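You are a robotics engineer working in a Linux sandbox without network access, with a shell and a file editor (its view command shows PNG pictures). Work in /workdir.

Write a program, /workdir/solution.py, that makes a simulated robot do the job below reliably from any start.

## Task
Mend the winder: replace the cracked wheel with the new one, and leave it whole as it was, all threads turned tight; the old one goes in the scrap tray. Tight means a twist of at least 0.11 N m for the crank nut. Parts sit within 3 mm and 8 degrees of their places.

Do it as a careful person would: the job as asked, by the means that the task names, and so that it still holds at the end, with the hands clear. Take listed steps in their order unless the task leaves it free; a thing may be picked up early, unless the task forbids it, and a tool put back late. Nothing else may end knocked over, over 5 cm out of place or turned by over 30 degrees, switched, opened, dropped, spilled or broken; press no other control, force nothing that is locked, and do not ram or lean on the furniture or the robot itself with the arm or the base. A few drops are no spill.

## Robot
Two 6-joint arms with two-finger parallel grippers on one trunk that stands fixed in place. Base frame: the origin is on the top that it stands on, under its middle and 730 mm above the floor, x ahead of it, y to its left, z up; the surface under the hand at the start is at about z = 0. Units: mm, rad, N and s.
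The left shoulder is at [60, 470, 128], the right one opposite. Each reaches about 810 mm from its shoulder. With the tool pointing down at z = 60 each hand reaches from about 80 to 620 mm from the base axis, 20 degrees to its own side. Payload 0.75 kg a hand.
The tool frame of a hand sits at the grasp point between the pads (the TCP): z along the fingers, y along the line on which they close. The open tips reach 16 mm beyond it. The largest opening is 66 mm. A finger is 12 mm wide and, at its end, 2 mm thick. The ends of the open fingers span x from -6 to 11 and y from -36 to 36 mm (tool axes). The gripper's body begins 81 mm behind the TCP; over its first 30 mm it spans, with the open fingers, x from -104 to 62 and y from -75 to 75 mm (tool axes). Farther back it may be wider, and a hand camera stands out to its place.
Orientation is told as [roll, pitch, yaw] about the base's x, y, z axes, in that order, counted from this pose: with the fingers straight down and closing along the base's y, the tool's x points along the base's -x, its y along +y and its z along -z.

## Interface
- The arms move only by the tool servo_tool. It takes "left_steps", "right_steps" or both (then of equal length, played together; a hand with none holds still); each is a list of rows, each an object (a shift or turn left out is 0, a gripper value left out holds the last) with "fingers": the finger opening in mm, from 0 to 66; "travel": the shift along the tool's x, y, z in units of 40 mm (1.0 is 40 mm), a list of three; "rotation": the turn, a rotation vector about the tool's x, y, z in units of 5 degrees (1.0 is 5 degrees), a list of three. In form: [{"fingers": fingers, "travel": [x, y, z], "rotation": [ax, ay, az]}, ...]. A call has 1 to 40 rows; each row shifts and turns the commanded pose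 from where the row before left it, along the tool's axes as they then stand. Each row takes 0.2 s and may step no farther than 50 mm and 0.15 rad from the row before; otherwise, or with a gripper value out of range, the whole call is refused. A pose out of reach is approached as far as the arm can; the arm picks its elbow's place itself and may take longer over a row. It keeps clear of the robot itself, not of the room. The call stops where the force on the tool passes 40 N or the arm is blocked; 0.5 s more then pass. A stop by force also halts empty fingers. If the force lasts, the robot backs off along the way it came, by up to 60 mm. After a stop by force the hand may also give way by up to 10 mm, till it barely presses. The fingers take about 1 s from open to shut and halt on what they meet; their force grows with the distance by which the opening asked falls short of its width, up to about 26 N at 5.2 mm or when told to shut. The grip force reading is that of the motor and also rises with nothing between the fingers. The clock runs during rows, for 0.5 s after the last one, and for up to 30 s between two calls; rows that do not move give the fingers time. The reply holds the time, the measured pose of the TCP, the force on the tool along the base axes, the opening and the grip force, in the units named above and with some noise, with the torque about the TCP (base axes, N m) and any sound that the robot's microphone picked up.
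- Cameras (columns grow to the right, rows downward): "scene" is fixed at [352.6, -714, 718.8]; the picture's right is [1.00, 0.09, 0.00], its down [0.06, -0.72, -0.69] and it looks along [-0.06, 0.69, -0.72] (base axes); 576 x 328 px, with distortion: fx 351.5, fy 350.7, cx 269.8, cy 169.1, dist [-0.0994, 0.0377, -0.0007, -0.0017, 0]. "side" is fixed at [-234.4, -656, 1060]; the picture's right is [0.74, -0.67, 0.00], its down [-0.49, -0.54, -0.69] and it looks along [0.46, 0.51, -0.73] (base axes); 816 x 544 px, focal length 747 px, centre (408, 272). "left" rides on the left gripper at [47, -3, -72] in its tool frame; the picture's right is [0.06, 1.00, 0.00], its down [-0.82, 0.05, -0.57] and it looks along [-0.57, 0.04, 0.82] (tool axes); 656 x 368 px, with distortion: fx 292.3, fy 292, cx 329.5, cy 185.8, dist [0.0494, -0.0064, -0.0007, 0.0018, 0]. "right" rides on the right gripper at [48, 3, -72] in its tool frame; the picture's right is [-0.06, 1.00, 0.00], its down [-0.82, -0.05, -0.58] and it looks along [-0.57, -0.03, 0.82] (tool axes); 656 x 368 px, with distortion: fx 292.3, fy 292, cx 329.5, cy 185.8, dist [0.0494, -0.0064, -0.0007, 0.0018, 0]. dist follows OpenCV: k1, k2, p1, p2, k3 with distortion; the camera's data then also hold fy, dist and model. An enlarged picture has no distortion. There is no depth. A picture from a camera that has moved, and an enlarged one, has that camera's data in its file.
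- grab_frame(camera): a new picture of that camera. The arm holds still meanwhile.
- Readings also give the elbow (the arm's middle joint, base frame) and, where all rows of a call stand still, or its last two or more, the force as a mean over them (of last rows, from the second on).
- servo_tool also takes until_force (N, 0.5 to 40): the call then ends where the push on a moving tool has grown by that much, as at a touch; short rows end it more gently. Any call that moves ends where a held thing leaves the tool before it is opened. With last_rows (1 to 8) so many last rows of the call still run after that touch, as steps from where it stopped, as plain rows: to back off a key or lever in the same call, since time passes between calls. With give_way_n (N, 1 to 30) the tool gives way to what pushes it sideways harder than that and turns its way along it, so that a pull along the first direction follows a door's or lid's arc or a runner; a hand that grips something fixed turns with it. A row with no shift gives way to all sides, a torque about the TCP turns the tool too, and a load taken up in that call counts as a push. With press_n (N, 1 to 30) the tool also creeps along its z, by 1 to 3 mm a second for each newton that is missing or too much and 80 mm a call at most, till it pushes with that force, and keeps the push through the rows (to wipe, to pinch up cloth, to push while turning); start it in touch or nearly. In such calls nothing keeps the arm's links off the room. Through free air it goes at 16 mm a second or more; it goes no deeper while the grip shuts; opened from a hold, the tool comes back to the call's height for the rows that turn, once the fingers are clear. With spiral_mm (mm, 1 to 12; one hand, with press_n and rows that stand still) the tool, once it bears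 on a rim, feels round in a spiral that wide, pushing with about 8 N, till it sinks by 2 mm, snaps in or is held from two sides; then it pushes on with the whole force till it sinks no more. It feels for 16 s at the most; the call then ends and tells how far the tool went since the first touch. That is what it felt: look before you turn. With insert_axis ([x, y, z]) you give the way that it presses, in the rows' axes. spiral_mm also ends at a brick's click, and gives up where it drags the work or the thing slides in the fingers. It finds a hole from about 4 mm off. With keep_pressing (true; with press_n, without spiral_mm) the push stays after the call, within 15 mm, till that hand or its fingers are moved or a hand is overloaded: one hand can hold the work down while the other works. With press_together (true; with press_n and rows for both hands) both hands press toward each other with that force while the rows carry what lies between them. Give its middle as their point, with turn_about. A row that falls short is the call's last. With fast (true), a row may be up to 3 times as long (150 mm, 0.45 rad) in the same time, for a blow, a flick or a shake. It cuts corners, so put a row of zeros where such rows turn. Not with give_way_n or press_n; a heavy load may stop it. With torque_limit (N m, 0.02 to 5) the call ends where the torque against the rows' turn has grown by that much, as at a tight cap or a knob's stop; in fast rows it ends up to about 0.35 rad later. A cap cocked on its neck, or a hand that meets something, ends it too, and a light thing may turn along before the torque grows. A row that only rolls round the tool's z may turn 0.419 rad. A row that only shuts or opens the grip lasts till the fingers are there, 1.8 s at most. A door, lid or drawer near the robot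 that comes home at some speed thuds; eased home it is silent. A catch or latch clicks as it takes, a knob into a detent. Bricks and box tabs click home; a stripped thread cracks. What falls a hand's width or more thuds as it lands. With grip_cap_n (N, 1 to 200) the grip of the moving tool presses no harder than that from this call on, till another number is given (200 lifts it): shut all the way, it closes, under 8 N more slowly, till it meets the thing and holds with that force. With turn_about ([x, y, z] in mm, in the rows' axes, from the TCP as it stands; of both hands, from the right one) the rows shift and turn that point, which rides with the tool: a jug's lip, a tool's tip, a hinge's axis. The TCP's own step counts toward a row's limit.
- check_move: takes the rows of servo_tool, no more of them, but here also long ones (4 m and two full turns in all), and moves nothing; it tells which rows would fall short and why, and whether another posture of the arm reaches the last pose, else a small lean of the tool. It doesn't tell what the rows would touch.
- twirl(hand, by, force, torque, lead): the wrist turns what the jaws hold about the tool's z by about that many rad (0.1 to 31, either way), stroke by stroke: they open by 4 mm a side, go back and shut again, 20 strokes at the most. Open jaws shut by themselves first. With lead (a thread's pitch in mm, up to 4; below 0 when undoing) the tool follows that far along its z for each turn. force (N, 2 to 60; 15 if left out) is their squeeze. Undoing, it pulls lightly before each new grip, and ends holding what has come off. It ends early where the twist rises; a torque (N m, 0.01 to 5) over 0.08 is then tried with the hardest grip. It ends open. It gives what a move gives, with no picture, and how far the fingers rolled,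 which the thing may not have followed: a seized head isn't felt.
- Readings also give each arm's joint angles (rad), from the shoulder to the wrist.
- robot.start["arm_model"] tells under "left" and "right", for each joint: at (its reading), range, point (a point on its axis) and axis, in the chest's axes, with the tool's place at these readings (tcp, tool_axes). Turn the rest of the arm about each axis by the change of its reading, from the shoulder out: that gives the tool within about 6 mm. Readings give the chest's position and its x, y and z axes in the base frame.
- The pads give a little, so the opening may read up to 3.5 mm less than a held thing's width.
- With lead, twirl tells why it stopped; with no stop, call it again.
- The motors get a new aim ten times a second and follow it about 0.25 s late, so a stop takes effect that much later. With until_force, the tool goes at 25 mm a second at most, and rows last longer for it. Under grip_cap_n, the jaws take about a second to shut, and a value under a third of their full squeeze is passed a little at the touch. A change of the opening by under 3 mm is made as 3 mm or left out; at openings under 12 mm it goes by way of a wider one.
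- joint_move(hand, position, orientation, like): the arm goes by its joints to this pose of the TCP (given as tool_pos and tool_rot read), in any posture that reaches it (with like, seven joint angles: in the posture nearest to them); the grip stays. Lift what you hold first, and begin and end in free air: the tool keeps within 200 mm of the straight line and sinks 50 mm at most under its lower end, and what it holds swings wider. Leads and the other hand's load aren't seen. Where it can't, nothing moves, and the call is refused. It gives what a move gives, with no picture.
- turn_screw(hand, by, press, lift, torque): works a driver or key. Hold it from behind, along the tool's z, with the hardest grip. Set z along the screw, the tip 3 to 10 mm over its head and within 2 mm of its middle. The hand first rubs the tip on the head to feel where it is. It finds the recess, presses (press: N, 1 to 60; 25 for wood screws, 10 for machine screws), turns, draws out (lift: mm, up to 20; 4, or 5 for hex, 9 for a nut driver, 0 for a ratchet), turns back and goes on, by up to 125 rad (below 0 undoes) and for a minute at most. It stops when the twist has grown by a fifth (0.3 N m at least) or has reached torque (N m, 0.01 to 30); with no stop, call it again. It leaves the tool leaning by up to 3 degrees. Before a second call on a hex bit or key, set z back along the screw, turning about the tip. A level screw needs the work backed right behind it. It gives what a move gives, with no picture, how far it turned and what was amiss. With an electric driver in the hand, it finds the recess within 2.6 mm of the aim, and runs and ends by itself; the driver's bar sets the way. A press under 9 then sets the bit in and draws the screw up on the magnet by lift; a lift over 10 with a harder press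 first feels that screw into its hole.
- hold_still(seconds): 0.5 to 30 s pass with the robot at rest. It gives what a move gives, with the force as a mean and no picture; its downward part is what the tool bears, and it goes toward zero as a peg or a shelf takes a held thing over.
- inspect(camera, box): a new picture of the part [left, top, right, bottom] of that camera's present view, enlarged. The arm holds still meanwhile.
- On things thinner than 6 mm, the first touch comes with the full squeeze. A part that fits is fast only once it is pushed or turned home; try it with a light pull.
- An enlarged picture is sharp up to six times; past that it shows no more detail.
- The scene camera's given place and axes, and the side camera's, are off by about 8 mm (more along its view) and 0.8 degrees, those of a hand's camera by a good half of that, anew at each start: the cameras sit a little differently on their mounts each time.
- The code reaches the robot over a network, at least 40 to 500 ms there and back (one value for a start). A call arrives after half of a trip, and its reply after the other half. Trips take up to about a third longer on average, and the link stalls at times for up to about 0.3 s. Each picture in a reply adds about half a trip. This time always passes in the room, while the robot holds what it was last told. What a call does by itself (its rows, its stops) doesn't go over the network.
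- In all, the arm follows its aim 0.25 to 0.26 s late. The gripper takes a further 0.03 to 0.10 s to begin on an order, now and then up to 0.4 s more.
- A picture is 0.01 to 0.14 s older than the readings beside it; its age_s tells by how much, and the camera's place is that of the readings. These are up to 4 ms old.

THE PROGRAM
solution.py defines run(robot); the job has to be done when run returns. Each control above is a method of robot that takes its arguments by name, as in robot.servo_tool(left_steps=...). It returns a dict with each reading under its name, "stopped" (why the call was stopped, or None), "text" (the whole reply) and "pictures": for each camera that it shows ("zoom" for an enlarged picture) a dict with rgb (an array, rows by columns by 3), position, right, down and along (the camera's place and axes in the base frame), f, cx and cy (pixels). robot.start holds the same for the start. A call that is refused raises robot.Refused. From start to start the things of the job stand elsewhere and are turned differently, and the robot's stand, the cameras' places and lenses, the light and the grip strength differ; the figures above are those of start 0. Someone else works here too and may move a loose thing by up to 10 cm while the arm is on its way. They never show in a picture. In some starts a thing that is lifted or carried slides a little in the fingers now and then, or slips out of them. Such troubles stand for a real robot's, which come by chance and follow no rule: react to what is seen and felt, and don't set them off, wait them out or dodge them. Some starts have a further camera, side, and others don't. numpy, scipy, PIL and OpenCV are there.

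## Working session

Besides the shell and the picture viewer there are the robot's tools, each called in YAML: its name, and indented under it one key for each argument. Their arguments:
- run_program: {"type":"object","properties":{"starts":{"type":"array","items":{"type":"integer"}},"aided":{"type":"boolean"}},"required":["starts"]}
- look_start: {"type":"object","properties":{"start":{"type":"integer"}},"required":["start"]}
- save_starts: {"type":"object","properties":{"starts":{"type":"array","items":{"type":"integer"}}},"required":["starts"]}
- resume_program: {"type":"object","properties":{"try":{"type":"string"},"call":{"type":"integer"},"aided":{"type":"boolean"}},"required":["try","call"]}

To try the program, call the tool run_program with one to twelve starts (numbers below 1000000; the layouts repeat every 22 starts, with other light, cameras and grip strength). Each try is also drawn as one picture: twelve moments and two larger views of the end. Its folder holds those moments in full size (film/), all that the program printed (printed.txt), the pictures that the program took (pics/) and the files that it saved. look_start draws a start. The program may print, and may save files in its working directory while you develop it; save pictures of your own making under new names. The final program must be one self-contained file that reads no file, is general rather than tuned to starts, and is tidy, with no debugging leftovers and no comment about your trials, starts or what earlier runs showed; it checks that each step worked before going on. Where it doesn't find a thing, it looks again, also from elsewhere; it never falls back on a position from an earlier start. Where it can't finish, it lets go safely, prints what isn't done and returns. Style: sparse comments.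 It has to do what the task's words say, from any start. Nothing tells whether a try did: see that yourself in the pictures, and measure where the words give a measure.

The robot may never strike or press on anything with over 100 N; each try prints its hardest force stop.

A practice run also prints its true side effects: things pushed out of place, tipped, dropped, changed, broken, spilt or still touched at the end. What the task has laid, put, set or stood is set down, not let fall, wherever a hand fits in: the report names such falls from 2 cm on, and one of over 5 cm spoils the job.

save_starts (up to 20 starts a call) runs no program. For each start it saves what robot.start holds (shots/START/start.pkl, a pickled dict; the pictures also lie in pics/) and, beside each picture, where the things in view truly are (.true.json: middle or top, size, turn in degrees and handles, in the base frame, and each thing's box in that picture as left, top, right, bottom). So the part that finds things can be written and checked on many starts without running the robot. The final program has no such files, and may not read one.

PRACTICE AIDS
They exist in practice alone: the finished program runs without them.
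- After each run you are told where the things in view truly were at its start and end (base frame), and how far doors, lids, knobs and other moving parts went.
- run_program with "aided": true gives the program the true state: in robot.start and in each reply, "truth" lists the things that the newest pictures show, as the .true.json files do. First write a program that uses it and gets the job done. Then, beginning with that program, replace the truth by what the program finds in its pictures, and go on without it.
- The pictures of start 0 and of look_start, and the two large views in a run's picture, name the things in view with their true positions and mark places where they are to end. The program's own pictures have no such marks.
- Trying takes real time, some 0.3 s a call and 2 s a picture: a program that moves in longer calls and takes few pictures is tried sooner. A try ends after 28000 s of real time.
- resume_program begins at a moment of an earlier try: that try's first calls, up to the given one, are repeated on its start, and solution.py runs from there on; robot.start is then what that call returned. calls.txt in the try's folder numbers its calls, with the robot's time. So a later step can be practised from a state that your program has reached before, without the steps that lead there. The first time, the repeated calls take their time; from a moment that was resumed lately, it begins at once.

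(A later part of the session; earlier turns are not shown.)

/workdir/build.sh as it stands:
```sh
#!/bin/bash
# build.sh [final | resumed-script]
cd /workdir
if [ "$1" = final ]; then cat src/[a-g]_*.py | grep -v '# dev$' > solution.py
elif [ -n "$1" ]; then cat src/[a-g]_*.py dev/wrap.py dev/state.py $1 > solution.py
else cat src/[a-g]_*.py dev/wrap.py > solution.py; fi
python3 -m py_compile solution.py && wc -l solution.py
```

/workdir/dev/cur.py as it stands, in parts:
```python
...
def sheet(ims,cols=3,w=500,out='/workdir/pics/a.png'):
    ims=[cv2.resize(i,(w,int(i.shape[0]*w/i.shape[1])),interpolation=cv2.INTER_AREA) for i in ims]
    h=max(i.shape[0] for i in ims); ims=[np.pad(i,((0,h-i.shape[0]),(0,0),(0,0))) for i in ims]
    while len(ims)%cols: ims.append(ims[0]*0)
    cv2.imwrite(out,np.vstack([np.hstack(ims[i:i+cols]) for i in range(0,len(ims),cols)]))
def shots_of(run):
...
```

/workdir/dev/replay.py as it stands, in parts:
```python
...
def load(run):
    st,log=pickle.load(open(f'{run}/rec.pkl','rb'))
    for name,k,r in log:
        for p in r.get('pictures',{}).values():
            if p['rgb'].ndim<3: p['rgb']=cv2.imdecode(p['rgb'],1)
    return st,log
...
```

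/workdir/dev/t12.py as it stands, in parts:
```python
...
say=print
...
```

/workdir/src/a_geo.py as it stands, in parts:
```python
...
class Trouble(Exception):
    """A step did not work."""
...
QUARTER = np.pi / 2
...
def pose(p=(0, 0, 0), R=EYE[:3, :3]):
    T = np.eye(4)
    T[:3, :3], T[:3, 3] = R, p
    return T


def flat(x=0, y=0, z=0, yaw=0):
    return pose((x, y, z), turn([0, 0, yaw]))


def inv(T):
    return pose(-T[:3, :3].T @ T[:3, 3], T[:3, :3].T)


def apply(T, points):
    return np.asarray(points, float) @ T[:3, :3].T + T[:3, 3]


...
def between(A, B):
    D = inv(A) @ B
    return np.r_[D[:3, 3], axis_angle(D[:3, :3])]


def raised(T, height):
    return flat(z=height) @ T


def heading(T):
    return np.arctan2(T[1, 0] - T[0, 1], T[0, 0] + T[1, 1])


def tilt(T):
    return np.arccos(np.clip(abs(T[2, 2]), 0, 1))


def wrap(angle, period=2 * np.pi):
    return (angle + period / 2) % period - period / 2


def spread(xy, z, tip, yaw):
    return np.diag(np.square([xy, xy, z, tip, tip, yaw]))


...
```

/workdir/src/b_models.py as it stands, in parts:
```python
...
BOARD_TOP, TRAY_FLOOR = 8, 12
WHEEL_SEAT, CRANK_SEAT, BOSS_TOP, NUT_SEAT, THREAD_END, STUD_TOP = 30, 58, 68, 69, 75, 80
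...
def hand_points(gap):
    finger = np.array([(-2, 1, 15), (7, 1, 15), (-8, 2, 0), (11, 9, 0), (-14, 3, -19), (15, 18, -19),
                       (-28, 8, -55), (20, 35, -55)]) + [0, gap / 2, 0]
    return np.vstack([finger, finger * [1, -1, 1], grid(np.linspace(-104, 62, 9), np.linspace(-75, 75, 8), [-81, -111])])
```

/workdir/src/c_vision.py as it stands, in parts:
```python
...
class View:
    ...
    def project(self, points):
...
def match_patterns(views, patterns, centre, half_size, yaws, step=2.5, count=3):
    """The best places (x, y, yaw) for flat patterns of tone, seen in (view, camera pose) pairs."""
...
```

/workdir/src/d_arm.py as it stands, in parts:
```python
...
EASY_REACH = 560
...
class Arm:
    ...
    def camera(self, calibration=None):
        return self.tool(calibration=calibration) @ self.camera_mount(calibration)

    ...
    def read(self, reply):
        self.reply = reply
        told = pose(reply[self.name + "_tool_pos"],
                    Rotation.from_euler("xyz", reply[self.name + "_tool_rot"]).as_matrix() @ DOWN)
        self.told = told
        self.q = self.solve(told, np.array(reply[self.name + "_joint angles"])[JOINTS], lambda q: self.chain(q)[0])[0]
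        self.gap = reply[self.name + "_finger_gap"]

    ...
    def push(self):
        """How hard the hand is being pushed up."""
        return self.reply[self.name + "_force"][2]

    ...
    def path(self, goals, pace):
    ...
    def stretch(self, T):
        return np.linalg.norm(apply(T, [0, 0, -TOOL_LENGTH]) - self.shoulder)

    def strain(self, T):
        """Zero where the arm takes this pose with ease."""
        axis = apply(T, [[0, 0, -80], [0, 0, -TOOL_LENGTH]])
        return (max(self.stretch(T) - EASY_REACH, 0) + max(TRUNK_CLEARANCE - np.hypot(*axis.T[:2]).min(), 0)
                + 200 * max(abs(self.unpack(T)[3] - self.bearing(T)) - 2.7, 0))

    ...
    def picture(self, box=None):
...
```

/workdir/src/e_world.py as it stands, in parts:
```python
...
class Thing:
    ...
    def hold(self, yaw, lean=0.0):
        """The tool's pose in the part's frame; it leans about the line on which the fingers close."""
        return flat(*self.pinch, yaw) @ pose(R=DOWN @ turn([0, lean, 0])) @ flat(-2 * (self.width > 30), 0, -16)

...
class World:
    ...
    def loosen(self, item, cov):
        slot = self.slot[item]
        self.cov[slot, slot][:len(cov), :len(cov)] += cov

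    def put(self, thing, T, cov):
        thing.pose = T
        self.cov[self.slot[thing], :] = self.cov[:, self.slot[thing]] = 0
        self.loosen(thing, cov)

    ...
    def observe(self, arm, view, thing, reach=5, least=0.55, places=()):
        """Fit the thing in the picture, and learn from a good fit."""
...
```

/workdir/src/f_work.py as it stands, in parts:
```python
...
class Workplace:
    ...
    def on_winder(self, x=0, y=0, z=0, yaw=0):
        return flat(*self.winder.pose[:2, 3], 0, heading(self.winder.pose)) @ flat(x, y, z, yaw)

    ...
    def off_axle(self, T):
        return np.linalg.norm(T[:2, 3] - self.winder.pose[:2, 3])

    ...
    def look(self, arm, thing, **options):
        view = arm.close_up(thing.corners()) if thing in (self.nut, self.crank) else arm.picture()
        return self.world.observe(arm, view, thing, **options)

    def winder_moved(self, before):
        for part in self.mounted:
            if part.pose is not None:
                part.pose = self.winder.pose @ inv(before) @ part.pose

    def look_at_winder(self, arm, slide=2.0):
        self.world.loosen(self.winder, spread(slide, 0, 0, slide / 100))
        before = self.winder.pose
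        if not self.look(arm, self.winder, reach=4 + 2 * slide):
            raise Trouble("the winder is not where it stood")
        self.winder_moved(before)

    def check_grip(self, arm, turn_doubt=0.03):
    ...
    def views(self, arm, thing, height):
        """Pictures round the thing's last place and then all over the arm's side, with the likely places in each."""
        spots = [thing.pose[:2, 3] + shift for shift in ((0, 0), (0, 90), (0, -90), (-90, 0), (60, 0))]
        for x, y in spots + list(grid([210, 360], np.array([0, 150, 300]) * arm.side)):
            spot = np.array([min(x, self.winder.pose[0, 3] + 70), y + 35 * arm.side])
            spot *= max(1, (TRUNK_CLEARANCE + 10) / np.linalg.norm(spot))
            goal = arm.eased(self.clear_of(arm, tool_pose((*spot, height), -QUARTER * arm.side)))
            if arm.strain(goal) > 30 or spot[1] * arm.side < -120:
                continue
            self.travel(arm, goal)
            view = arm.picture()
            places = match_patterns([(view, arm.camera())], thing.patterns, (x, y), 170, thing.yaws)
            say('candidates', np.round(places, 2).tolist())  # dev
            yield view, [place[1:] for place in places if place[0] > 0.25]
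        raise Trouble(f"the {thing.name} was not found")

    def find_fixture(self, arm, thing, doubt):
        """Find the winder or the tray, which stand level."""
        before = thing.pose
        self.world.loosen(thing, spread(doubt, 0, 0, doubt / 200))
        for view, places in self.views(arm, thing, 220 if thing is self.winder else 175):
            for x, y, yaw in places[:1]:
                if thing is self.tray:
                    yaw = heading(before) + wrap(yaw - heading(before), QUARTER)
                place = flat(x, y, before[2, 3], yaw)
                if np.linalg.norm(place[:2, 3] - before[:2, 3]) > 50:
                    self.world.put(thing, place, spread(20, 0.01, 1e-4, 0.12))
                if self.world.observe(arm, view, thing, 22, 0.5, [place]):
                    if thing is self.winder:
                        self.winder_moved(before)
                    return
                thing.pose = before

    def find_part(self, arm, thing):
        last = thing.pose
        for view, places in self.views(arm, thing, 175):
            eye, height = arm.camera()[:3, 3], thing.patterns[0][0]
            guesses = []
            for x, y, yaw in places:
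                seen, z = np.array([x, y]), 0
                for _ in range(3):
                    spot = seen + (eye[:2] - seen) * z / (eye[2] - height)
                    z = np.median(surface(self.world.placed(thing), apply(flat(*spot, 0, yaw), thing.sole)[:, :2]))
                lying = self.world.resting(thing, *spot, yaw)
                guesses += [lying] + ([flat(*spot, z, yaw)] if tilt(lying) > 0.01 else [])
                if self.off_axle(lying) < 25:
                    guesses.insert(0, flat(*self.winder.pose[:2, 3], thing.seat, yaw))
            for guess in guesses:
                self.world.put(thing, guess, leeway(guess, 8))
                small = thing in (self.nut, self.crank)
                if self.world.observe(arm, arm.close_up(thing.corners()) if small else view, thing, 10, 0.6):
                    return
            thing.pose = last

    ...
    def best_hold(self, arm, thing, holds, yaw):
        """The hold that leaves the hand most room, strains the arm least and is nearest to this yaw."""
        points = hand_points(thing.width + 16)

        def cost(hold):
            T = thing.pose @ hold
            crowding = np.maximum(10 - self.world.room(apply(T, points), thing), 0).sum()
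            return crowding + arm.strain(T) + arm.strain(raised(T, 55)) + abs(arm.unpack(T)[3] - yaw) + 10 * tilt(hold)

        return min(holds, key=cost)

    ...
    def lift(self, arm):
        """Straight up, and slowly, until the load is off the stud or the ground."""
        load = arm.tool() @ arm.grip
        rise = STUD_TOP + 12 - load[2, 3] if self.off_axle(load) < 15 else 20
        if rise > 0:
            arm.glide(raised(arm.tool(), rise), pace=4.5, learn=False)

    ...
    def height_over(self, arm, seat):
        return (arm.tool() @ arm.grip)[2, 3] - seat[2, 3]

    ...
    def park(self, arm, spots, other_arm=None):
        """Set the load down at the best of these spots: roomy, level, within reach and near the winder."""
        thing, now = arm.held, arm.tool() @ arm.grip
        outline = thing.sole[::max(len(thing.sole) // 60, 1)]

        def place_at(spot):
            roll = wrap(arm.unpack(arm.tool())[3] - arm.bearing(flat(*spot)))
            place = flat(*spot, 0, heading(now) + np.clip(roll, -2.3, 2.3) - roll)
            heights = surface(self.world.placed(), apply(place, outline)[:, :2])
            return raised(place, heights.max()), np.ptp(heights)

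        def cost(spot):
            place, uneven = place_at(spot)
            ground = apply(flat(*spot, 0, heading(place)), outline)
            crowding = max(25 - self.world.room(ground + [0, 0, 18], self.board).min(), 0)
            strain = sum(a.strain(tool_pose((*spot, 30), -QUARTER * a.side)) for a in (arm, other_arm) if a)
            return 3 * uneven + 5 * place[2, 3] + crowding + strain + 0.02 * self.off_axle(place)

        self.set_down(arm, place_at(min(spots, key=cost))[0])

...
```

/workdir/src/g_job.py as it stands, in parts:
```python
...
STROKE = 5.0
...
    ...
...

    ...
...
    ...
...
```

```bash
                arm.glide(raised(goal, wanted), pace=2, learn=False)
                height = self.height_over(arm, seat)
                say('slip', p6(inv(seat) @ arm.tool() @ arm.grip), 'wanted', round(wanted, 1), arm.reply[arm.name + '_force'])  # dev
                if height < 0 or (height > wanted + 1.5 and arm.push() > 4):
                    break
            if height < 2.5:
                return
            arm.glide(raised(goal, height + 5), learn=False)
            entry = height
            self.check_grip(arm, 0.002 if arm.held is not self.crank else 0.03)
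        raise Trouble(f"the {arm.held.name} does not go on")


E
cat > src/g_job.py <<'E'
# ---------------------------------------------------------------- the job

PITCH = 1.0
STROKE = 5.0
NUT_HOLD = 20
WANTED_TWIST, LEAST_TWIST = 0.19, 0.14
ANY_TURN = np.radians(np.arange(-180, 180, 15))
LEANS = np.array([-0.45, -0.3, -0.15, 0, 0.15, 0.3, 0.45])


class Job(Workplace):
    def __init__(self, robot):
        super().__init__(robot)
        self.nut_arm = self.stray = None
        self.calibrated = []
        self.scrapped = self.tight = False

    def steps_left(self):
        on, stripped = self.mounted, self.old_wheel not in self.mounted
        steps = [("find the winder", self.survey, bool(self.calibrated)),
                 ("get back the part that fell", self.retrieve, self.stray is None),
                 ("take the nut off", self.undo_nut, stripped or self.nut not in on),
                 ("take the crank off", self.take_off_crank, stripped or self.crank not in on),
                 ("take the cracked wheel off", self.take_off_wheel, stripped),
                 ("put the cracked wheel in the tray", self.scrap_wheel, self.scrapped),
                 ("fit the new wheel", self.fit_wheel, self.new_wheel in on),
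                 ("fit the crank", self.fit_crank, stripped and self.crank in on),
                 ("start the nut on its thread", self.start_nut, stripped and self.nut in on),
                 ("tighten the nut", self.tighten_nut, self.tight)]
        return [(name, step) for name, step, done in steps if not done]

    # ------------------------------------------------------------ finding one's bearings

    def survey(self):
        scene = View(self.robot.start["pictures"]["scene"])
        views = [(scene, scene.told)]
        for arm in self.arms:
            arm.lens.hide_fingers(arm.mount, arm.gap)
            views.append((arm.lens, arm.lens.told))
        for thing, z, half in ((self.winder, 0, 250), (self.tray, BOARD_TOP, 450), (self.new_wheel, BOARD_TOP, 450)):
            _, x, y, yaw = match_patterns(views, thing.patterns, (340, 50), half, thing.yaws, 5, 1)[0]
            say('start', thing.name, _, x, y, yaw)  # dev
            self.world.put(thing, flat(x, y, z, yaw), spread(20, 0.01, 1e-4, 0.12))
        self.dress()
        for arm in self.arms:
            self.rest(arm)
            for shift in ((-10, 50 * arm.side, 0), (0, -60 * arm.side, 30), None):
                if arm.find_mount() or shift is None:
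                    break
                arm.glide(flat(*shift) @ arm.tool())
        self.nut_arm = min(self.arms, key=lambda arm: arm.stretch(self.over_axle(90, 0)))
        self.calibrate(self.nut_arm)
        self.dress()

    def dress(self):
        self.world.put(self.board, self.on_winder(), spread(0, 0, 0, 0))
        self.crank.pose, self.nut.pose = self.on_winder(z=CRANK_SEAT), self.on_winder(z=NUT_SEAT)

    def calibrate(self, arm):
        """Look at the winder from two sides."""
        if arm not in self.calibrated:
            self.find_fixture(arm, self.winder, 2)
            arm.glide(arm.eased(self.over_axle(160, 0, x=-25)))
            self.look_at_winder(arm, 0)
            self.calibrated.append(arm)

    def mount(self, thing):
        self.mounted.append(thing)
        if thing is self.new_wheel:
            self.winder.model, thing.pose = winder_model("white"), None

    def is_seated(self, arm, thing):
        """Look whether the part that was just let go of sits down on the axle."""
        self.world.put(thing, thing.pose, spread(2, 4, 0.04, 0.1))
        if self.look(arm, thing, least=0.45):
            return self.off_axle(thing.pose) < 8 and thing.pose[2, 3] < thing.seat + 3 and tilt(thing.pose) < 0.1
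        return False

    # ------------------------------------------------------------ the nut

    def nut_grip(self, arm, T, roll):
        """The tool on the axis of a nut at T, with the wrist at this roll."""
        return tool_pose(T[:3, 3] + [0, 0, NUT_HOLD], arm.bearing(T) + roll)

    def reach_for_nut(self, arm):
        yaw = -QUARTER * arm.side
        arm.fingers(34)
        self.travel(arm, arm.eased(self.over_axle(135, yaw)))
        self.look_at_winder(arm)
        height = self.nut.pose[2, 3]
        self.world.put(self.nut, self.on_winder(z=height), spread(0.5, 0.3 + 0.5 * (height > 70), 0.002, 0.002))
        arm.settle(self.over_axle(height + NUT_HOLD + 19, yaw), 1.5, 3)
        arm.settle(self.over_axle(height + NUT_HOLD, yaw), 1.5, 2)

    def regrip_nut(self, arm, roll):
        arm.roll(roll - arm.q[5], opening=32)
        self.world.loosen(self.nut, spread(1.5, 0.3, 0, 0))
        if not (self.look(arm, self.nut, reach=2.5) or self.look(arm, self.nut, reach=6)):
            self.stray = self.nut
            raise Trouble("the nut is not on the stud")
        arm.settle(self.nut_grip(arm, self.nut.pose, roll), 0.9, 1.5)
        say('grip', p6(inv(self.nut.pose) @ arm.tool()))  # dev
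        arm.fingers(18)
        if abs(arm.gap - 24.5) > 3:
            raise Trouble("the fingers missed the nut")

    def turn_nut(self, arm, angle):
        rise = PITCH * angle / (2 * np.pi)
        arm.roll(angle, rise)
        self.nut.pose = raised(self.nut.pose, rise)

    def nut_is_free(self, arm):
        before = arm.tool()
        for pull in (2.5, 4):
            start = arm.tool()
            arm.glide(raised(start, pull), learn=False)
            say('pull', round(arm.tool()[2, 3] - start[2, 3], 1), arm.reply[arm.name + '_force'])  # dev
            if arm.tool()[2, 3] - start[2, 3] < pull / 2 and arm.push() < -5:
                arm.glide(before, learn=False)
                return False
        return True

    def undo_nut(self):
        arm = self.nut_arm
        self.reach_for_nut(arm)
        for _ in range(14):
            self.regrip_nut(arm, -STROKE / 2)
            self.turn_nut(arm, STROKE)
            depth = (inv(arm.tool()) @ self.nut.pose)[2, 3]
            if self.nut.pose[2, 3] > THREAD_END - 0.35 and self.nut_is_free(arm):
                break
        else:
            raise Trouble("the nut does not come off")
        self.carry(arm, self.nut, pose((0, 0, depth), DOWN))
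        arm.fingers(0)
        self.lift(arm)
        self.put_aside(arm)

    def start_nut(self):
        arm, nut = self.nut_arm, self.nut
        yaw = -QUARTER * arm.side
        self.pick(arm, nut, [nut.hold(a) for a in ANY_TURN], yaw)
        self.travel(arm, arm.eased(self.over_axle(125, yaw, x=-20)))
        self.look_at_winder(arm)
        arm.glide(self.over_axle(106, yaw))
        arm.roll(STROKE / 2 - arm.q[5])
        self.check_grip(arm, 0.002)
        if np.hypot(*arm.grip[:2, 3]) > 2 or tilt(arm.grip) > 0.06 or arm.grip[2, 3] > 24:
            raise Trouble("the nut is askew in the fingers")
        arm.grip = pose(arm.grip[:3, 3], DOWN)
        for _ in range(3):
            seat = self.on_winder(z=THREAD_END)
            self.slip_on(arm, flat(*seat[:3, 3], arm.bearing(seat) + STROKE / 2), STUD_TOP - THREAD_END, 1.2)
            arm.roll(-STROKE, -PITCH * STROKE / (2 * np.pi))
            if not self.nut_is_free(arm):
                break
            arm.roll(STROKE)
        else:
            raise Trouble("the thread does not take")
        arm.held = None
        self.world.put(nut, self.on_winder(z=THREAD_END - 0.8), spread(1, 0.4, 0.002, 0.002))
        self.mount(nut)

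    def steady_twist(self, arm):
        readings = [arm.twist_felt()]
        for _ in range(2):
            arm.servo([{}])
            readings.append(arm.twist_felt())
        return np.mean(readings)

    def creep_tight(self, arm, friction):
        """Turn on in small steps for the rest of the stroke; gives the greatest twist that was borne."""
        twist, best, loaded = 0, 0, 0
        while arm.q[5] > -STROKE / 2 and best < WANTED_TWIST and loaded < 1.2:
            step = 0.3 if twist < 0.04 else 0.08
            self.turn_nut(arm, -step)
            twist = arm.twist_felt() - friction
            if twist > LEAST_TWIST:
                twist = self.steady_twist(arm) - friction
            best, loaded = max(best, twist), loaded + step * (best > 0.08)
            say('twist', round(arm.q[5], 2), round(twist, 3), arm.gap)  # dev
        return best

    def tighten_nut(self):
        arm = self.nut_arm
        if self.active is not arm or self.off_axle(arm.tool()) > 8 or arm.tool()[2, 3] > THREAD_END + NUT_HOLD + 5:
            self.reach_for_nut(arm)
        idle = []
        for _ in range(14):
            self.regrip_nut(arm, STROKE / 2)
            free_run = (self.nut.pose[2, 3] - NUT_SEAT - 0.45) / PITCH * 2 * np.pi
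            if free_run > 0.5:
                self.turn_nut(arm, -min(free_run, STROKE))
                idle.append(arm.twist_felt())
            if free_run < STROKE - 0.5 and self.creep_tight(arm, np.median(idle) if idle else 0.07) > LEAST_TWIST:
                break
        else:
            raise Trouble("the nut does not get tight")
        say('friction', np.round(idle, 2))  # dev
        arm.roll(-arm.q[5], opening=32)
        self.world.loosen(self.nut, spread(1.5, 0.5, 0, 0))
        if not self.look(arm, self.nut, reach=3) or self.nut.pose[2, 3] > NUT_SEAT + 1.5:
            raise Trouble("the nut is not down on the crank")
        self.tight = True
        arm.glide(arm.eased(raised(arm.tool(), 50)), pace=12)

    # ------------------------------------------------------------ crank and wheels

    def lean_at_axle(self, thing):
        """The lean with which the left hand, its camera toward the spindle, works at the axle."""
        return min(np.arange(0, 0.4, 0.03), key=lambda lean: lean + self.left.strain(
            self.on_winder(z=STUD_TOP + 5) @ thing.hold(QUARTER, lean)))

    def take_off_crank(self):
        arm, crank = self.left, self.crank
        self.calibrate(arm)
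        hold = crank.hold(QUARTER, self.lean_at_axle(crank))
        self.pick(arm, crank, [hold], QUARTER, self.look_at_winder)
        self.put_aside(arm)

    def take_off_wheel(self):
        arm, wheel = self.nut_arm, self.old_wheel
        if arm is self.right:
            self.find_fixture(arm, self.tray, 5)
        self.winder.model, wheel.pose = winder_model(), self.on_winder(z=WHEEL_SEAT)
        self.pick(arm, wheel, [wheel.hold(*h) for h in grid(ANY_TURN, LEANS)], QUARTER if arm is self.left else 0)
        if arm is self.left:
            self.hand_over()

    def hand_over(self):
        """Set the left hand's load down where the right one reaches it."""
        self.park(self.left, grid(np.arange(180, 230, 4), [-20, 0, 20]), self.right)

    def scrap_wheel(self):
        arm, wheel = self.right, self.old_wheel
        holds = [wheel.hold(*h) for h in grid(ANY_TURN, LEANS)]
        if arm.held is None:
            if wheel.pose[1, 3] > 60:
                self.pick(self.left, wheel, holds, -QUARTER)
                self.hand_over()
            self.find_fixture(arm, self.tray, 5)
            self.find_part(arm, wheel)
            self.pick(arm, wheel, holds, 0)
        for y in (-60, -240):
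            spot = self.on_winder(-130, y)[:2, 3]
            spot *= max(1, (TRUNK_CLEARANCE + 10) / np.linalg.norm(spot))
            if arm.tool()[1, 3] > spot[1] + 30:
                self.travel(arm, self.clear_of(arm, tool_pose((*spot, 0), 0)))
        wheel_turn = heading(tool_pose((0, 0, 0), 0) @ arm.grip)
        self.travel(arm, flat(*self.tray.pose[:2, 3], TRAY_FLOOR + 45, wheel_turn) @ inv(arm.grip))
        self.world.loosen(self.tray, spread(4, 0, 0, 0.04))
        if not self.look(arm, self.tray, reach=10):
            raise Trouble("the tray is not where it stood")
        self.set_down(arm, flat(*self.tray.pose[:2, 3], TRAY_FLOOR, wheel_turn))
        self.world.put(wheel, wheel.pose, spread(4, 3, 0.04, 0.1))
        if not (self.look(arm, wheel, reach=8) and wheel.pose[2, 3] < TRAY_FLOOR + 6 and tilt(wheel.pose) < 0.1):
            self.stray = wheel
            raise Trouble("the cracked wheel does not lie flat in the tray")
        self.scrapped = True

    def boss_turn(self, arm, wheel):
        view = arm.close_up(apply(wheel, grid([-16, 16], [-16, 16], [38])))
        if self.new_wheel.pose is not None:
            self.world.observe(arm, view, self.new_wheel, 3, 0.4)
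            wheel = self.new_wheel.pose
        yaw, clarity = boss_yaw(view, inv(arm.camera()) @ wheel)
        say('boss', np.degrees(yaw), clarity)  # dev
        if clarity < 1.3:
            raise Trouble("the wheel's square boss cannot be made out")
        return yaw

    def square_up(self, arm):
        """Turn the new wheel's frame to its square boss."""
        yaw = self.boss_turn(arm, self.new_wheel.pose)
        self.new_wheel.pose = self.new_wheel.pose @ flat(yaw=yaw)

    def fit_wheel(self):
        arm, wheel = self.left, self.new_wheel
        self.find_part(arm, wheel)
        lean = self.lean_at_axle(wheel)
        self.pick(arm, wheel, [wheel.hold(k * QUARTER, lean) for k in range(4)], QUARTER / 2, self.square_up)
        arm.grip = arm.grip @ flat(yaw=QUARTER * round((-QUARTER - heading(pose(R=DOWN) @ arm.grip)) / QUARTER))
        beside = self.on_winder(-100, 0, STUD_TOP + 12)
        self.travel(arm, beside @ inv(arm.grip))
        self.look_at_winder(arm, 3)
        arm.glide(self.on_winder(z=STUD_TOP + 12) @ inv(arm.grip), pace=18)
        self.check_grip(arm, 0.002)
        self.slip_on(arm, self.on_winder(z=WHEEL_SEAT), STUD_TOP - WHEEL_SEAT, 1.2)
        self.let_go(arm)
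        if not self.is_seated(arm, wheel):
            self.stray = wheel
            raise Trouble("the new wheel is not down on its seat")
        self.mount(wheel)

    def fit_crank(self):
        arm, crank = self.left, self.crank
        self.travel(arm, self.on_winder(z=WHEEL_SEAT + 50) @ self.new_wheel.hold(QUARTER, self.lean_at_axle(crank)))
        self.look_at_winder(arm, 3)
        boss = self.boss_turn(arm, self.on_winder(z=WHEEL_SEAT))
        self.pick(arm, crank, [crank.hold(QUARTER, self.lean_at_axle(crank))], QUARTER)
        self.travel(arm, self.on_winder(0, 25, STUD_TOP + 15) @ inv(arm.grip))
        self.look_at_winder(arm)
        self.check_grip(arm)
        seat = self.on_winder(z=CRANK_SEAT, yaw=boss)
        arm.glide(raised(seat, STUD_TOP + 8 - CRANK_SEAT) @ inv(arm.grip))
        arm.settle(raised(seat, STUD_TOP + 5 - CRANK_SEAT) @ inv(arm.grip), 2, 3)
        self.slip_on(arm, seat, BOSS_TOP - CRANK_SEAT, 0.8)
        if abs(boss) > 0.03:
            arm.glide(self.on_winder(z=CRANK_SEAT + 1) @ inv(arm.grip), learn=False)
        self.let_go(arm)
        if not self.is_seated(arm, crank) or abs(between(self.on_winder(), crank.pose)[5]) > 0.1:
            self.stray = crank
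            raise Trouble("the crank does not sit on the boss as it did")
        self.mount(crank)

    # ------------------------------------------------------------ mishaps

    def let_go_safely(self):
        """Put down what is held and bring the hand up."""
        arm = self.active
        if arm is None:
            return
        if arm.held and arm.holds(arm.held):
            try:
                self.lift(arm)
                self.put_aside(arm)
            except Trouble:
                if arm.held and arm.holds(arm.held):
                    raise
        if arm.held:
            self.stray, arm.held = arm.held, None
            fall = arm.tool() @ arm.grip
            self.stray.pose = flat(*fall[:2, 3], 0, heading(fall))
        elif arm.gap < 45:
            arm.fingers(arm.gap + 9)
        arm.glide(arm.eased(self.clear_of(arm, arm.tool())), pace=12)

    def recover(self):
        self.let_go_safely()
        if self.active in self.calibrated and not self.stray:
            self.find_fixture(self.active, self.winder, 8)

    def retrieve(self):
        """Find the part that fell, and move it if it is in the way."""
        arm, thing = self.active, self.stray
        if thing in self.mounted:
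            self.mounted.remove(thing)
        self.find_part(arm, thing)
        if thing is self.nut and self.off_axle(thing.pose) < 5:
            self.mount(thing)
        elif tilt(thing.pose) > 0.12 or self.world.room(apply(raised(thing.pose, 20), thing.sole), thing).min() < 19:
            turns = [QUARTER, -QUARTER] if thing is self.crank else ANY_TURN
            self.pick(arm, thing, [thing.hold(*h) for h in grid(turns, LEANS)], -QUARTER * arm.side)
            self.put_aside(arm)
        self.stray = None

    def work(self):
        failures = Counter()
        while self.steps_left() and max(failures.values(), default=0) < 5:
            name, step = self.steps_left()[0]
            say('=====', name)  # dev
            try:
                step()
            except (Trouble, self.robot.Refused) as trouble:
                print(f"Could not {name} at this go: {trouble}.")
                failures[name] += 1
                try:
                    self.recover()
                except (Trouble, self.robot.Refused) as trouble:
                    print(f"Could not recover: {trouble}.")
        try:
            self.let_go_safely()
            for arm in self.arms:
                self.rest(arm)
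        except (Trouble, self.robot.Refused) as trouble:
            print(f"Could not bring the hands to rest: {trouble}.")
        left = [name for name, _ in self.steps_left()]
        print("Not done: " + "; ".join(left) + "." if left else "The winder is mended.")


def run(robot):
    Job(robot).work()
E
sed -i 's/^from dataclasses/from collections import Counter\nfrom dataclasses/' src/a_geo.py
sed -i 's/\[a-f\]_/[a-g]_/g' build.sh; ./build.sh
cat > dev/t12.py <<'E'
import sys,pickle; sys.path.insert(0,'/workdir/dev')
from replay import *
import glob
exec(''.join(open(f).read() for f in sorted(glob.glob('/workdir/src/*.py'))))
w=open('/workdir/dev/wrap.py').read(); exec(w[w.index('def overlay'):w.index('def report')]); exec(w[w.index('def p6'):w.index('_fit=')])
np.set_printoptions(precision=2,suppress=True,linewidth=200)
say=print
def mk(n,ax):
    class R: start=pickle.load(open(f'/workdir/shots/{n}/start.pkl','rb'))
    j=Job(R); j.winder.pose=flat(*ax); j.tray.pose=flat(ax[0],ax[1]-300,8); j.new_wheel.pose=flat(ax[0]-55,ax[1]+180,8); j.dress()
    j.nut_arm=min(j.arms,key=lambda arm: arm.stretch(j.over_axle(90,0))); return j
if __name__=='__main__':
  import time
  for ax in ((372,-10),(272,-10),(322,-10),(322,40),(310,40),(322,90),(372,90),(372,140)):
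    j=mk(0,ax); out=[]
    def sd(arm,place): 
        t=arm.held; arm.held=None; t.pose=j.world.resting(t,*place[:2,3],heading(place)); out.append(f'{t.name}: {p6(place)} -> z {t.pose[2,3]:.1f} tilt {np.degrees(tilt(t.pose)):.1f}')
    j.set_down=sd; t0=time.time()
    def at(arm,T): arm.q=arm.solve(T,arm.path([T],50)[-1],arm.tool)[0]
    a=j.nut_arm; at(a,j.nut_grip(a,j.on_winder(z=90),2.5)); j.carry(a,j.nut,pose((0,0,20),DOWN)); j.put_aside(a)
    a=j.left; ln=j.lean_at_axle(j.crank); h=j.crank.hold(QUARTER,ln); at(a,j.on_winder(z=92)@h); j.carry(a,j.crank,inv(h)); j.put_aside(a)
    a=j.nut_arm; w=j.old_wheel; j.winder.model,w.pose=winder_model(),j.on_winder(z=30)
    H=[w.hold(*h) for h in grid(ANY_TURN,LEANS)]
    h=j.best_hold(a,w,H,QUARTER if a is j.left else 0); out.append('wheel hold '+p6(h)+f' strain {a.strain(j.on_winder(z=92)@h):.0f} room {j.world.room(apply(w.pose@h,hand_points(56)[16:]),w).min():.0f}')
    if a is j.left:
        at(a,j.on_winder(z=92)@h); j.carry(a,w,inv(h)); j.hand_over(); h=j.best_hold(j.right,w,H,0); out.append('right hold '+p6(w.pose@h))
    print(ax,j.nut_arm.name,'lean',ln,j.lean_at_axle(j.new_wheel),round(time.time()-t0,1)); print('   '+'\n   '.join(out))
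E
python3 dev/t12.py
```

```text
1645 solution.py
(372, -10) right lean 0.18 0.24 0.7
   nut: [ 245. -150.    0.] yaw -168.3 tip [0. 0.] -> z 0.0 tilt 0.0
   crank: [200. 150.   0.] yaw -24.6 tip [0. 0.] -> z 0.0 tilt 0.0
   wheel hold [-0.2 -0.4 31.6] yaw 60.0 tip [-4.3 -7.4] strain 0 room 17
(272, -10) right lean 0.39 0.39 0.6
   nut: [ 140. -150.    0.] yaw -152.3 tip [0. 0.] -> z 0.0 tilt 0.0
   crank: [110. 190.   0.] yaw -38.1 tip [0. 0.] -> z 0.0 tilt 0.0
   wheel hold [ 2.   0.  31.5] yaw 0.0 tip [0. 0.] strain 0 room 35
(322, -10) right lean 0.06 0.12 0.8
   nut: [ 200. -150.    0.] yaw -161.9 tip [0. 0.] -> z 0.0 tilt 0.0
   crank: [140. 150.   0.] yaw -34.2 tip [0. 0.] -> z 0.0 tilt 0.0
   wheel hold [-0.4  0.  31.6] yaw 0.0 tip [-8.6  0. ] strain 0 room 36
(322, 40) left lean 0.0 0.0 1.7
   nut: [200. 150.   0.] yaw 65.4 tip [0. 0.] -> z 0.0 tilt 0.0
   crank: [140. 170.   0.] yaw -33.3 tip [0. 0.] -> z 0.0 tilt 0.0
   wheel hold [ 0.   2.  31.5] yaw 90.0 tip [0. 0.] strain 0 room 41
   cracked wheel: [196.  20.   8.] yaw -31.4 tip [0. 0.] -> z 6.1 tilt 6.5
   right hold [196.7  21.1  37.4] yaw 13.5 tip [1.9 2.1]
(310, 40) left lean 0.0 0.0 1.3
   nut: [185. 150.   0.] yaw 63.1 tip [0. 0.] -> z 0.0 tilt 0.0
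   crank: [125. 170.   0.] yaw -36.0 tip [0. 0.] -> z 0.0 tilt 0.0
   wheel hold [ 0.   2.  31.5] yaw 90.0 tip [0. 0.] strain 0 room 41
   cracked wheel: [192.  20.   8.] yaw -31.9 tip [0. 0.] -> z 12.5 tilt 13.1
   right hold [191.5  22.2  43.3] yaw 12.5 tip [3.7 5.1]
(322, 90) left lean 0.0 0.0 0.8
   nut: [200. 150.   0.] yaw 65.4 tip [0. 0.] -> z 0.0 tilt 0.0
   crank: [140. 170.   0.] yaw -33.3 tip [0. 0.] -> z 0.0 tilt 0.0
   wheel hold [ 0.   2.  31.5] yaw 90.0 tip [0. 0.] strain 0 room 41
   cracked wheel: [196.  20.   8.] yaw -31.4 tip [0. 0.] -> z 6.1 tilt 6.5
   right hold [196.3  22.1  37.4] yaw 28.4 tip [1.1 4.1]
(372, 90) left lean 0.0 0.0 0.9
   nut: [245. 150.   0.] yaw 71.8 tip [0. 0.] -> z 0.0 tilt 0.0
   crank: [185. 150.   0.] yaw -26.9 tip [0. 0.] -> z 0.0 tilt 0.0
   wheel hold [ 0.   2.  31.5] yaw 90.0 tip [0. 0.] strain 0 room 41
   cracked wheel: [212.  20.   0.] yaw -29.6 tip [0. 0.] -> z 4.1 tilt 4.4
   right hold [211.6  20.   35.7] yaw 0.4 tip [-4.4 -0. ]
(372, 140) left lean 0.0 0.0 0.8
   nut: [245. 150.   0.] yaw 71.8 tip [0. 0.] -> z 0.0 tilt 0.0
   crank: [230. 210.   0.] yaw -15.0 tip [0. 0.] -> z 0.0 tilt 0.0
   wheel hold [ 0.   2.  31.5] yaw 90.0 tip [0. 0.] strain 0 room 41
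   cracked wheel: [212.  20.   0.] yaw -29.6 tip [0. 0.] -> z 4.1 tilt 4.4
   right hold [211.6  20.   35.7] yaw 0.4 tip [-4.4 -0. ]
```

```bash
cd /workdir && python3 - <<'E'
p='src/d_arm.py'; s=open(p).read()
s=s.replace("- 2.7, 0))","- 2.85, 0))")
open(p,'w').write(s)
p='src/f_work.py'; s=open(p).read()
s=s.replace('''        outline = thing.sole[::max(len(thing.sole) // 60, 1)]
''','')
s=s.replace("apply(place, outline)[:, :2])","apply(place, thing.sole)[:, :2])")
s=s.replace('''            ground = apply(flat(*spot, 0, heading(place)), outline)
            crowding = max(25 - self.world.room(ground + [0, 0, 18], self.board).min(), 0)
''','''            ground = apply(flat(*spot, 10, heading(place)), thing.sole)
            room = self.world.room(ground, self.board).min()
            crowding = 0.3 * max(35 - room, 0) + 4 * max(10 - room, 0) + max(16 - self.world.room(ground).min(), 0)
''')
s=s.replace("return 3 * uneven + 5 * place[2, 3] + crowding","return 2 * uneven + crowding")
s=s.replace('''        self.world.loosen(self.winder, spread(slide, 0, 0, slide / 100))
        before = self.winder.pose
        if not self.look(arm, self.winder, reach=4 + 2 * slide):
            raise Trouble("the winder is not where it stood")
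        self.winder_moved(before)
''','''        before, view = self.winder.pose, arm.picture()
        for doubt in (slide, 8):
            self.world.loosen(self.winder, spread(doubt, 0, 0, doubt / 100))
            if self.world.observe(arm, view, self.winder, 4 + 2 * doubt):
                return self.winder_moved(before)
        raise Trouble("the winder is not where it stood")
''')
s=s.replace('''all over the arm's side, with the likely places in each."""''','''all over the arm's side of the table."""''')
s=s.replace('''            view = arm.picture()
            places = match_patterns([(view, arm.camera())], thing.patterns, (x, y), 170, thing.yaws)
            say('candidates', np.round(places, 2).tolist())  # dev
            yield view, [place[1:] for place in places if place[0] > 0.25]
        raise Trouble(f"the {thing.name} was not found")
''','''            yield arm.picture(), (x, y)
        raise Trouble(f"the {thing.name} was not found")

    def likely_places(self, arm, view, thing, centre, yaws):
        places = match_patterns([(view, arm.camera())], thing.patterns, centre, 170, yaws)
        say('candidates', np.round(places, 2).tolist())  # dev
        return [place[1:] for place in places if place[0] > 0.25]
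''')
s=s.replace('''        for view, places in self.views(arm, thing, 220 if thing is self.winder else 175):
            for x, y, yaw in places[:1]:
                if thing is self.tray:
                    yaw = heading(before) + wrap(yaw - heading(before), QUARTER)
                place = flat(x, y, before[2, 3], yaw)
                if np.linalg.norm(place[:2, 3] - before[:2, 3]) > 50:
                    self.world.put(thing, place, spread(20, 0.01, 1e-4, 0.12))
                if self.world.observe(arm, view, thing, 22, 0.5, [place]):
                    if thing is self.winder:
                        self.winder_moved(before)
                    return
                thing.pose = before
''','''        for view, centre in self.views(arm, thing, 220 if thing is self.winder else 175):
            for yaws in (heading(before) + np.radians(np.arange(-20, 21, 4)), thing.yaws):
                for x, y, yaw in self.likely_places(arm, view, thing, centre, yaws)[:1]:
                    place = flat(x, y, before[2, 3], yaw)
                    if np.hypot(*between(before, place)[:2]) > 50 or abs(between(before, place)[5]) > 0.25:
                        self.world.put(thing, place, spread(20, 0.01, 1e-4, 0.12))
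                    if self.world.observe(arm, view, thing, 22, 0.5, [place]):
                        return self.winder_moved(before) if thing is self.winder else None
                    thing.pose = before
''')
s=s.replace('''        for view, places in self.views(arm, thing, 175):''','''        for view, centre in self.views(arm, thing, 175):''')
s=s.replace("            for x, y, yaw in places:\n","            for x, y, yaw in self.likely_places(arm, view, thing, centre, thing.yaws):\n")
s=s.replace('''        points = hand_points(thing.width + 16)
''','''        points = hand_points(thing.width + 16)
        margin = np.where(points[:, 2] < -70, 25, 10)
''')
s=s.replace("np.maximum(10 - self.world.room","np.maximum(margin - self.world.room")
s=s.replace('''        rise = STUD_TOP + 12 - load[2, 3] if self.off_axle(load) < 15 else 20
        if rise > 0:
''','''        rise = 20
        if self.off_axle(load) < 15:
            rise = STUD_TOP + 12 - load[2, 3]
            self.world.loosen(self.winder, spread(2, 0, 0, 0.02))
        if rise > 0:
''')
s=s.replace('''            height = self.height_over(arm, seat)
            for _ in range(15):
                wanted = max(height - (5 if entry - height < 10 else 9), -1.5)
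''','''            height, pushes = self.height_over(arm, seat), 0
            for _ in range(15):
                wanted = max(height - (5 if entry - height < 10 else 9), -1.5)
                pushes += wanted < -1
''')
s=s.replace("if height < 0 or (height > wanted + 1.5 and arm.push() > 4):","if height < 0 or pushes > 1 or (height > wanted + 1.5 and arm.push() > 4):")
open(p,'w').write(s)

p='src/g_job.py'; s=open(p).read()
s=s.replace('''        return min(np.arange(0, 0.4, 0.03), key=lambda lean: lean + self.left.strain(
            self.on_winder(z=STUD_TOP + 5) @ thing.hold(QUARTER, lean)))
''','''        return min(np.arange(0, 0.4, 0.03), key=lambda lean: lean + max(
            self.left.stretch(self.on_winder(z=STUD_TOP + 5) @ thing.hold(QUARTER, lean)), EASY_REACH))
''')
s=s.replace("[hold], QUARTER, self.look_at_winder)","[hold], QUARTER)")
s=s.replace('''        idle = []
''','''        idle, borne = [], [0]
''')
s=s.replace('''            if free_run < STROKE - 0.5 and self.creep_tight(arm, np.median(idle) if idle else 0.07) > LEAST_TWIST:
                break
''','''            if free_run < STROKE - 0.5:
                borne.append(self.creep_tight(arm, np.median(idle) if idle else 0.07))
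                if borne[-1] > WANTED_TWIST or min(borne[-2:]) > LEAST_TWIST:
                    break
''')
s=s.replace('''        boss = self.boss_turn(arm, self.on_winder(z=WHEEL_SEAT))
''','''        boss = wrap(self.boss_turn(arm, self.on_winder(z=WHEEL_SEAT)) + 0.5, QUARTER) - 0.5
''')
s=s.replace('''        if thing is self.nut and self.off_axle(thing.pose) < 5:
            self.mount(thing)
        elif tilt(thing.pose) > 0.12 or self.world.room(apply(raised(thing.pose, 20), thing.sole), thing).min() < 19:
''','''        _, y, z = thing.pose[:3, 3]
        lies_free = (tilt(thing.pose) < 0.12 and z < BOARD_TOP + 2.5
                     and self.world.room(apply(raised(thing.pose, 24), thing.sole), thing).min() > 15)
        if thing is self.nut and self.off_axle(thing.pose) < 5:
            self.mount(thing)
        elif not (lies_free and (self.scrapped or thing is self.old_wheel or abs(y) > 130)):
''')
open(p,'w').write(s)
E
./build.sh; python3 dev/t12.py; cat > dev/t13.py <<'E'
import sys; sys.path.insert(0,'/workdir/dev')
from cur import *
S=shots_of('runs/012_start4'); ims=[]
for n in sorted(S)[2:4]:
    s=S[n]; W=S[13]['poses']['winder']; v=s['view']; im=cv2.resize(v.rgb[...,::-1].astype(np.uint8),None,fx=2,fy=2)
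    for z in range(30,180,20):
        u=v.project(apply(inv(s['cam'])@W,[[45,-150,z]]))[0]*2; cv2.circle(im,(int(u[0]),int(u[1])),2,(0,255,255),-1)
    ims.append(im)
import json
for k in (1,17):
    st=pickle.load(open(f'shots/{k}/start.pkl','rb')); v=View(st['pictures']['scene']); ax={1:272,17:322}[k]
    im=cv2.resize(v.rgb[...,::-1].astype(np.uint8),None,fx=5,fy=5,interpolation=cv2.INTER_CUBIC)
    for z in range(30,180,20):
        u=v.project(apply(inv(v.told),[[ax+45,-160,z]]))[0]*5; cv2.circle(im,(int(u[0]),int(u[1])),3,(0,255,255),-1)
    ims.append(im[int(u[1])-100:int(u[1])+400,int(u[0])-450:int(u[0])+450])
sheet(ims,2,780)
E
python3 dev/t13.py
```

```text
1655 solution.py
(372, -10) right lean 0.18 0.24 0.7
   nut: [ 230. -150.    0.] yaw -166.2 tip [0. 0.] -> z 0.0 tilt 0.0
   crank: [185. 150.   0.] yaw -26.9 tip [0. 0.] -> z 0.0 tilt 0.0
   wheel hold [-0.1 -0.4 31.6] yaw 75.0 tip [-2.2 -8.3] strain 2 room 27
(272, -10) right lean 0.0 0.0 0.7
   nut: [ 125. -150.    0.] yaw -151.5 tip [0. 0.] -> z 0.0 tilt 0.0
   crank: [110. 310.   0.] yaw -30.9 tip [0. 0.] -> z 0.0 tilt 0.0
   wheel hold [ 2.   0.  31.5] yaw 0.0 tip [0. 0.] strain 0 room 35
(322, -10) right lean 0.06 0.12 0.7
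   nut: [ 185. -150.    0.] yaw -159.6 tip [0. 0.] -> z 0.0 tilt 0.0
   crank: [125. 150.   0.] yaw -36.7 tip [0. 0.] -> z 0.0 tilt 0.0
   wheel hold [-0.4  0.  31.6] yaw 0.0 tip [-8.6  0. ] strain 0 room 36
(322, 40) left lean 0.0 0.0 1.0
   nut: [185. 150.   0.] yaw 63.1 tip [0. 0.] -> z 0.0 tilt 0.0
   crank: [125. 190.   0.] yaw -35.1 tip [0. 0.] -> z 0.0 tilt 0.0
   wheel hold [ 0.   2.  31.5] yaw 90.0 tip [0. 0.] strain 0 room 41
   cracked wheel: [192.  20.   8.] yaw -31.9 tip [0. 0.] -> z 5.8 tilt 6.2
   right hold [192.5  22.1  37.1] yaw 27.9 tip [1.4 4. ]
(310, 40) left lean 0.0 0.0 1.0
   nut: [170. 150.   0.] yaw 60.8 tip [0. 0.] -> z 0.0 tilt 0.0
   crank: [110. 190.   0.] yaw -38.1 tip [0. 0.] -> z 0.0 tilt 0.0
   wheel hold [ 0.   2.  31.5] yaw 90.0 tip [0. 0.] strain 0 room 41
   cracked wheel: [180.  20.   8.] yaw -33.3 tip [0. 0.] -> z 5.8 tilt 6.1
   right hold [179.5  19.8  37.3] yaw 176.8 tip [11. -1.]
(322, 90) left lean 0.0 0.0 1.0
   nut: [185. 150.   0.] yaw 63.1 tip [0. 0.] -> z 0.0 tilt 0.0
   crank: [125. 190.   0.] yaw -35.1 tip [0. 0.] -> z 0.0 tilt 0.0
   wheel hold [ 0.   2.  31.5] yaw 90.0 tip [0. 0.] strain 0 room 41
   cracked wheel: [192.  20.   8.] yaw -31.9 tip [0. 0.] -> z 5.8 tilt 6.2
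   right hold [189.   20.   37.3] yaw 178.1 tip [ 2.4 -0.3]
(372, 90) left lean 0.0 0.0 0.9
   nut: [230. 150.   0.] yaw 69.8 tip [0. 0.] -> z 0.0 tilt 0.0
   crank: [170. 170.   0.] yaw -28.1 tip [0. 0.] -> z 0.0 tilt 0.0
   wheel hold [ 0.   2.  31.5] yaw 90.0 tip [0. 0.] strain 0 room 41
   cracked wheel: [196.  20.   0.] yaw -31.4 tip [0. 0.] -> z 0.0 tilt 0.0
   right hold [198.   20.   31.5] yaw -1.4 tip [0. 0.]
(372, 140) left lean 0.0 0.0 1.0
   nut: [230. 150.   0.] yaw 69.8 tip [0. 0.] -> z 0.0 tilt 0.0
   crank: [200. 230.   0.] yaw -18.0 tip [0. 0.] -> z 0.0 tilt 0.0
   wheel hold [ 0.   2.  31.5] yaw 90.0 tip [0. 0.] strain 0 room 41
   cracked wheel: [196.  20.   0.] yaw -31.4 tip [0. 0.] -> z 0.0 tilt 0.0
   right hold [198.   20.   31.5] yaw -1.4 tip [0. 0.]
```

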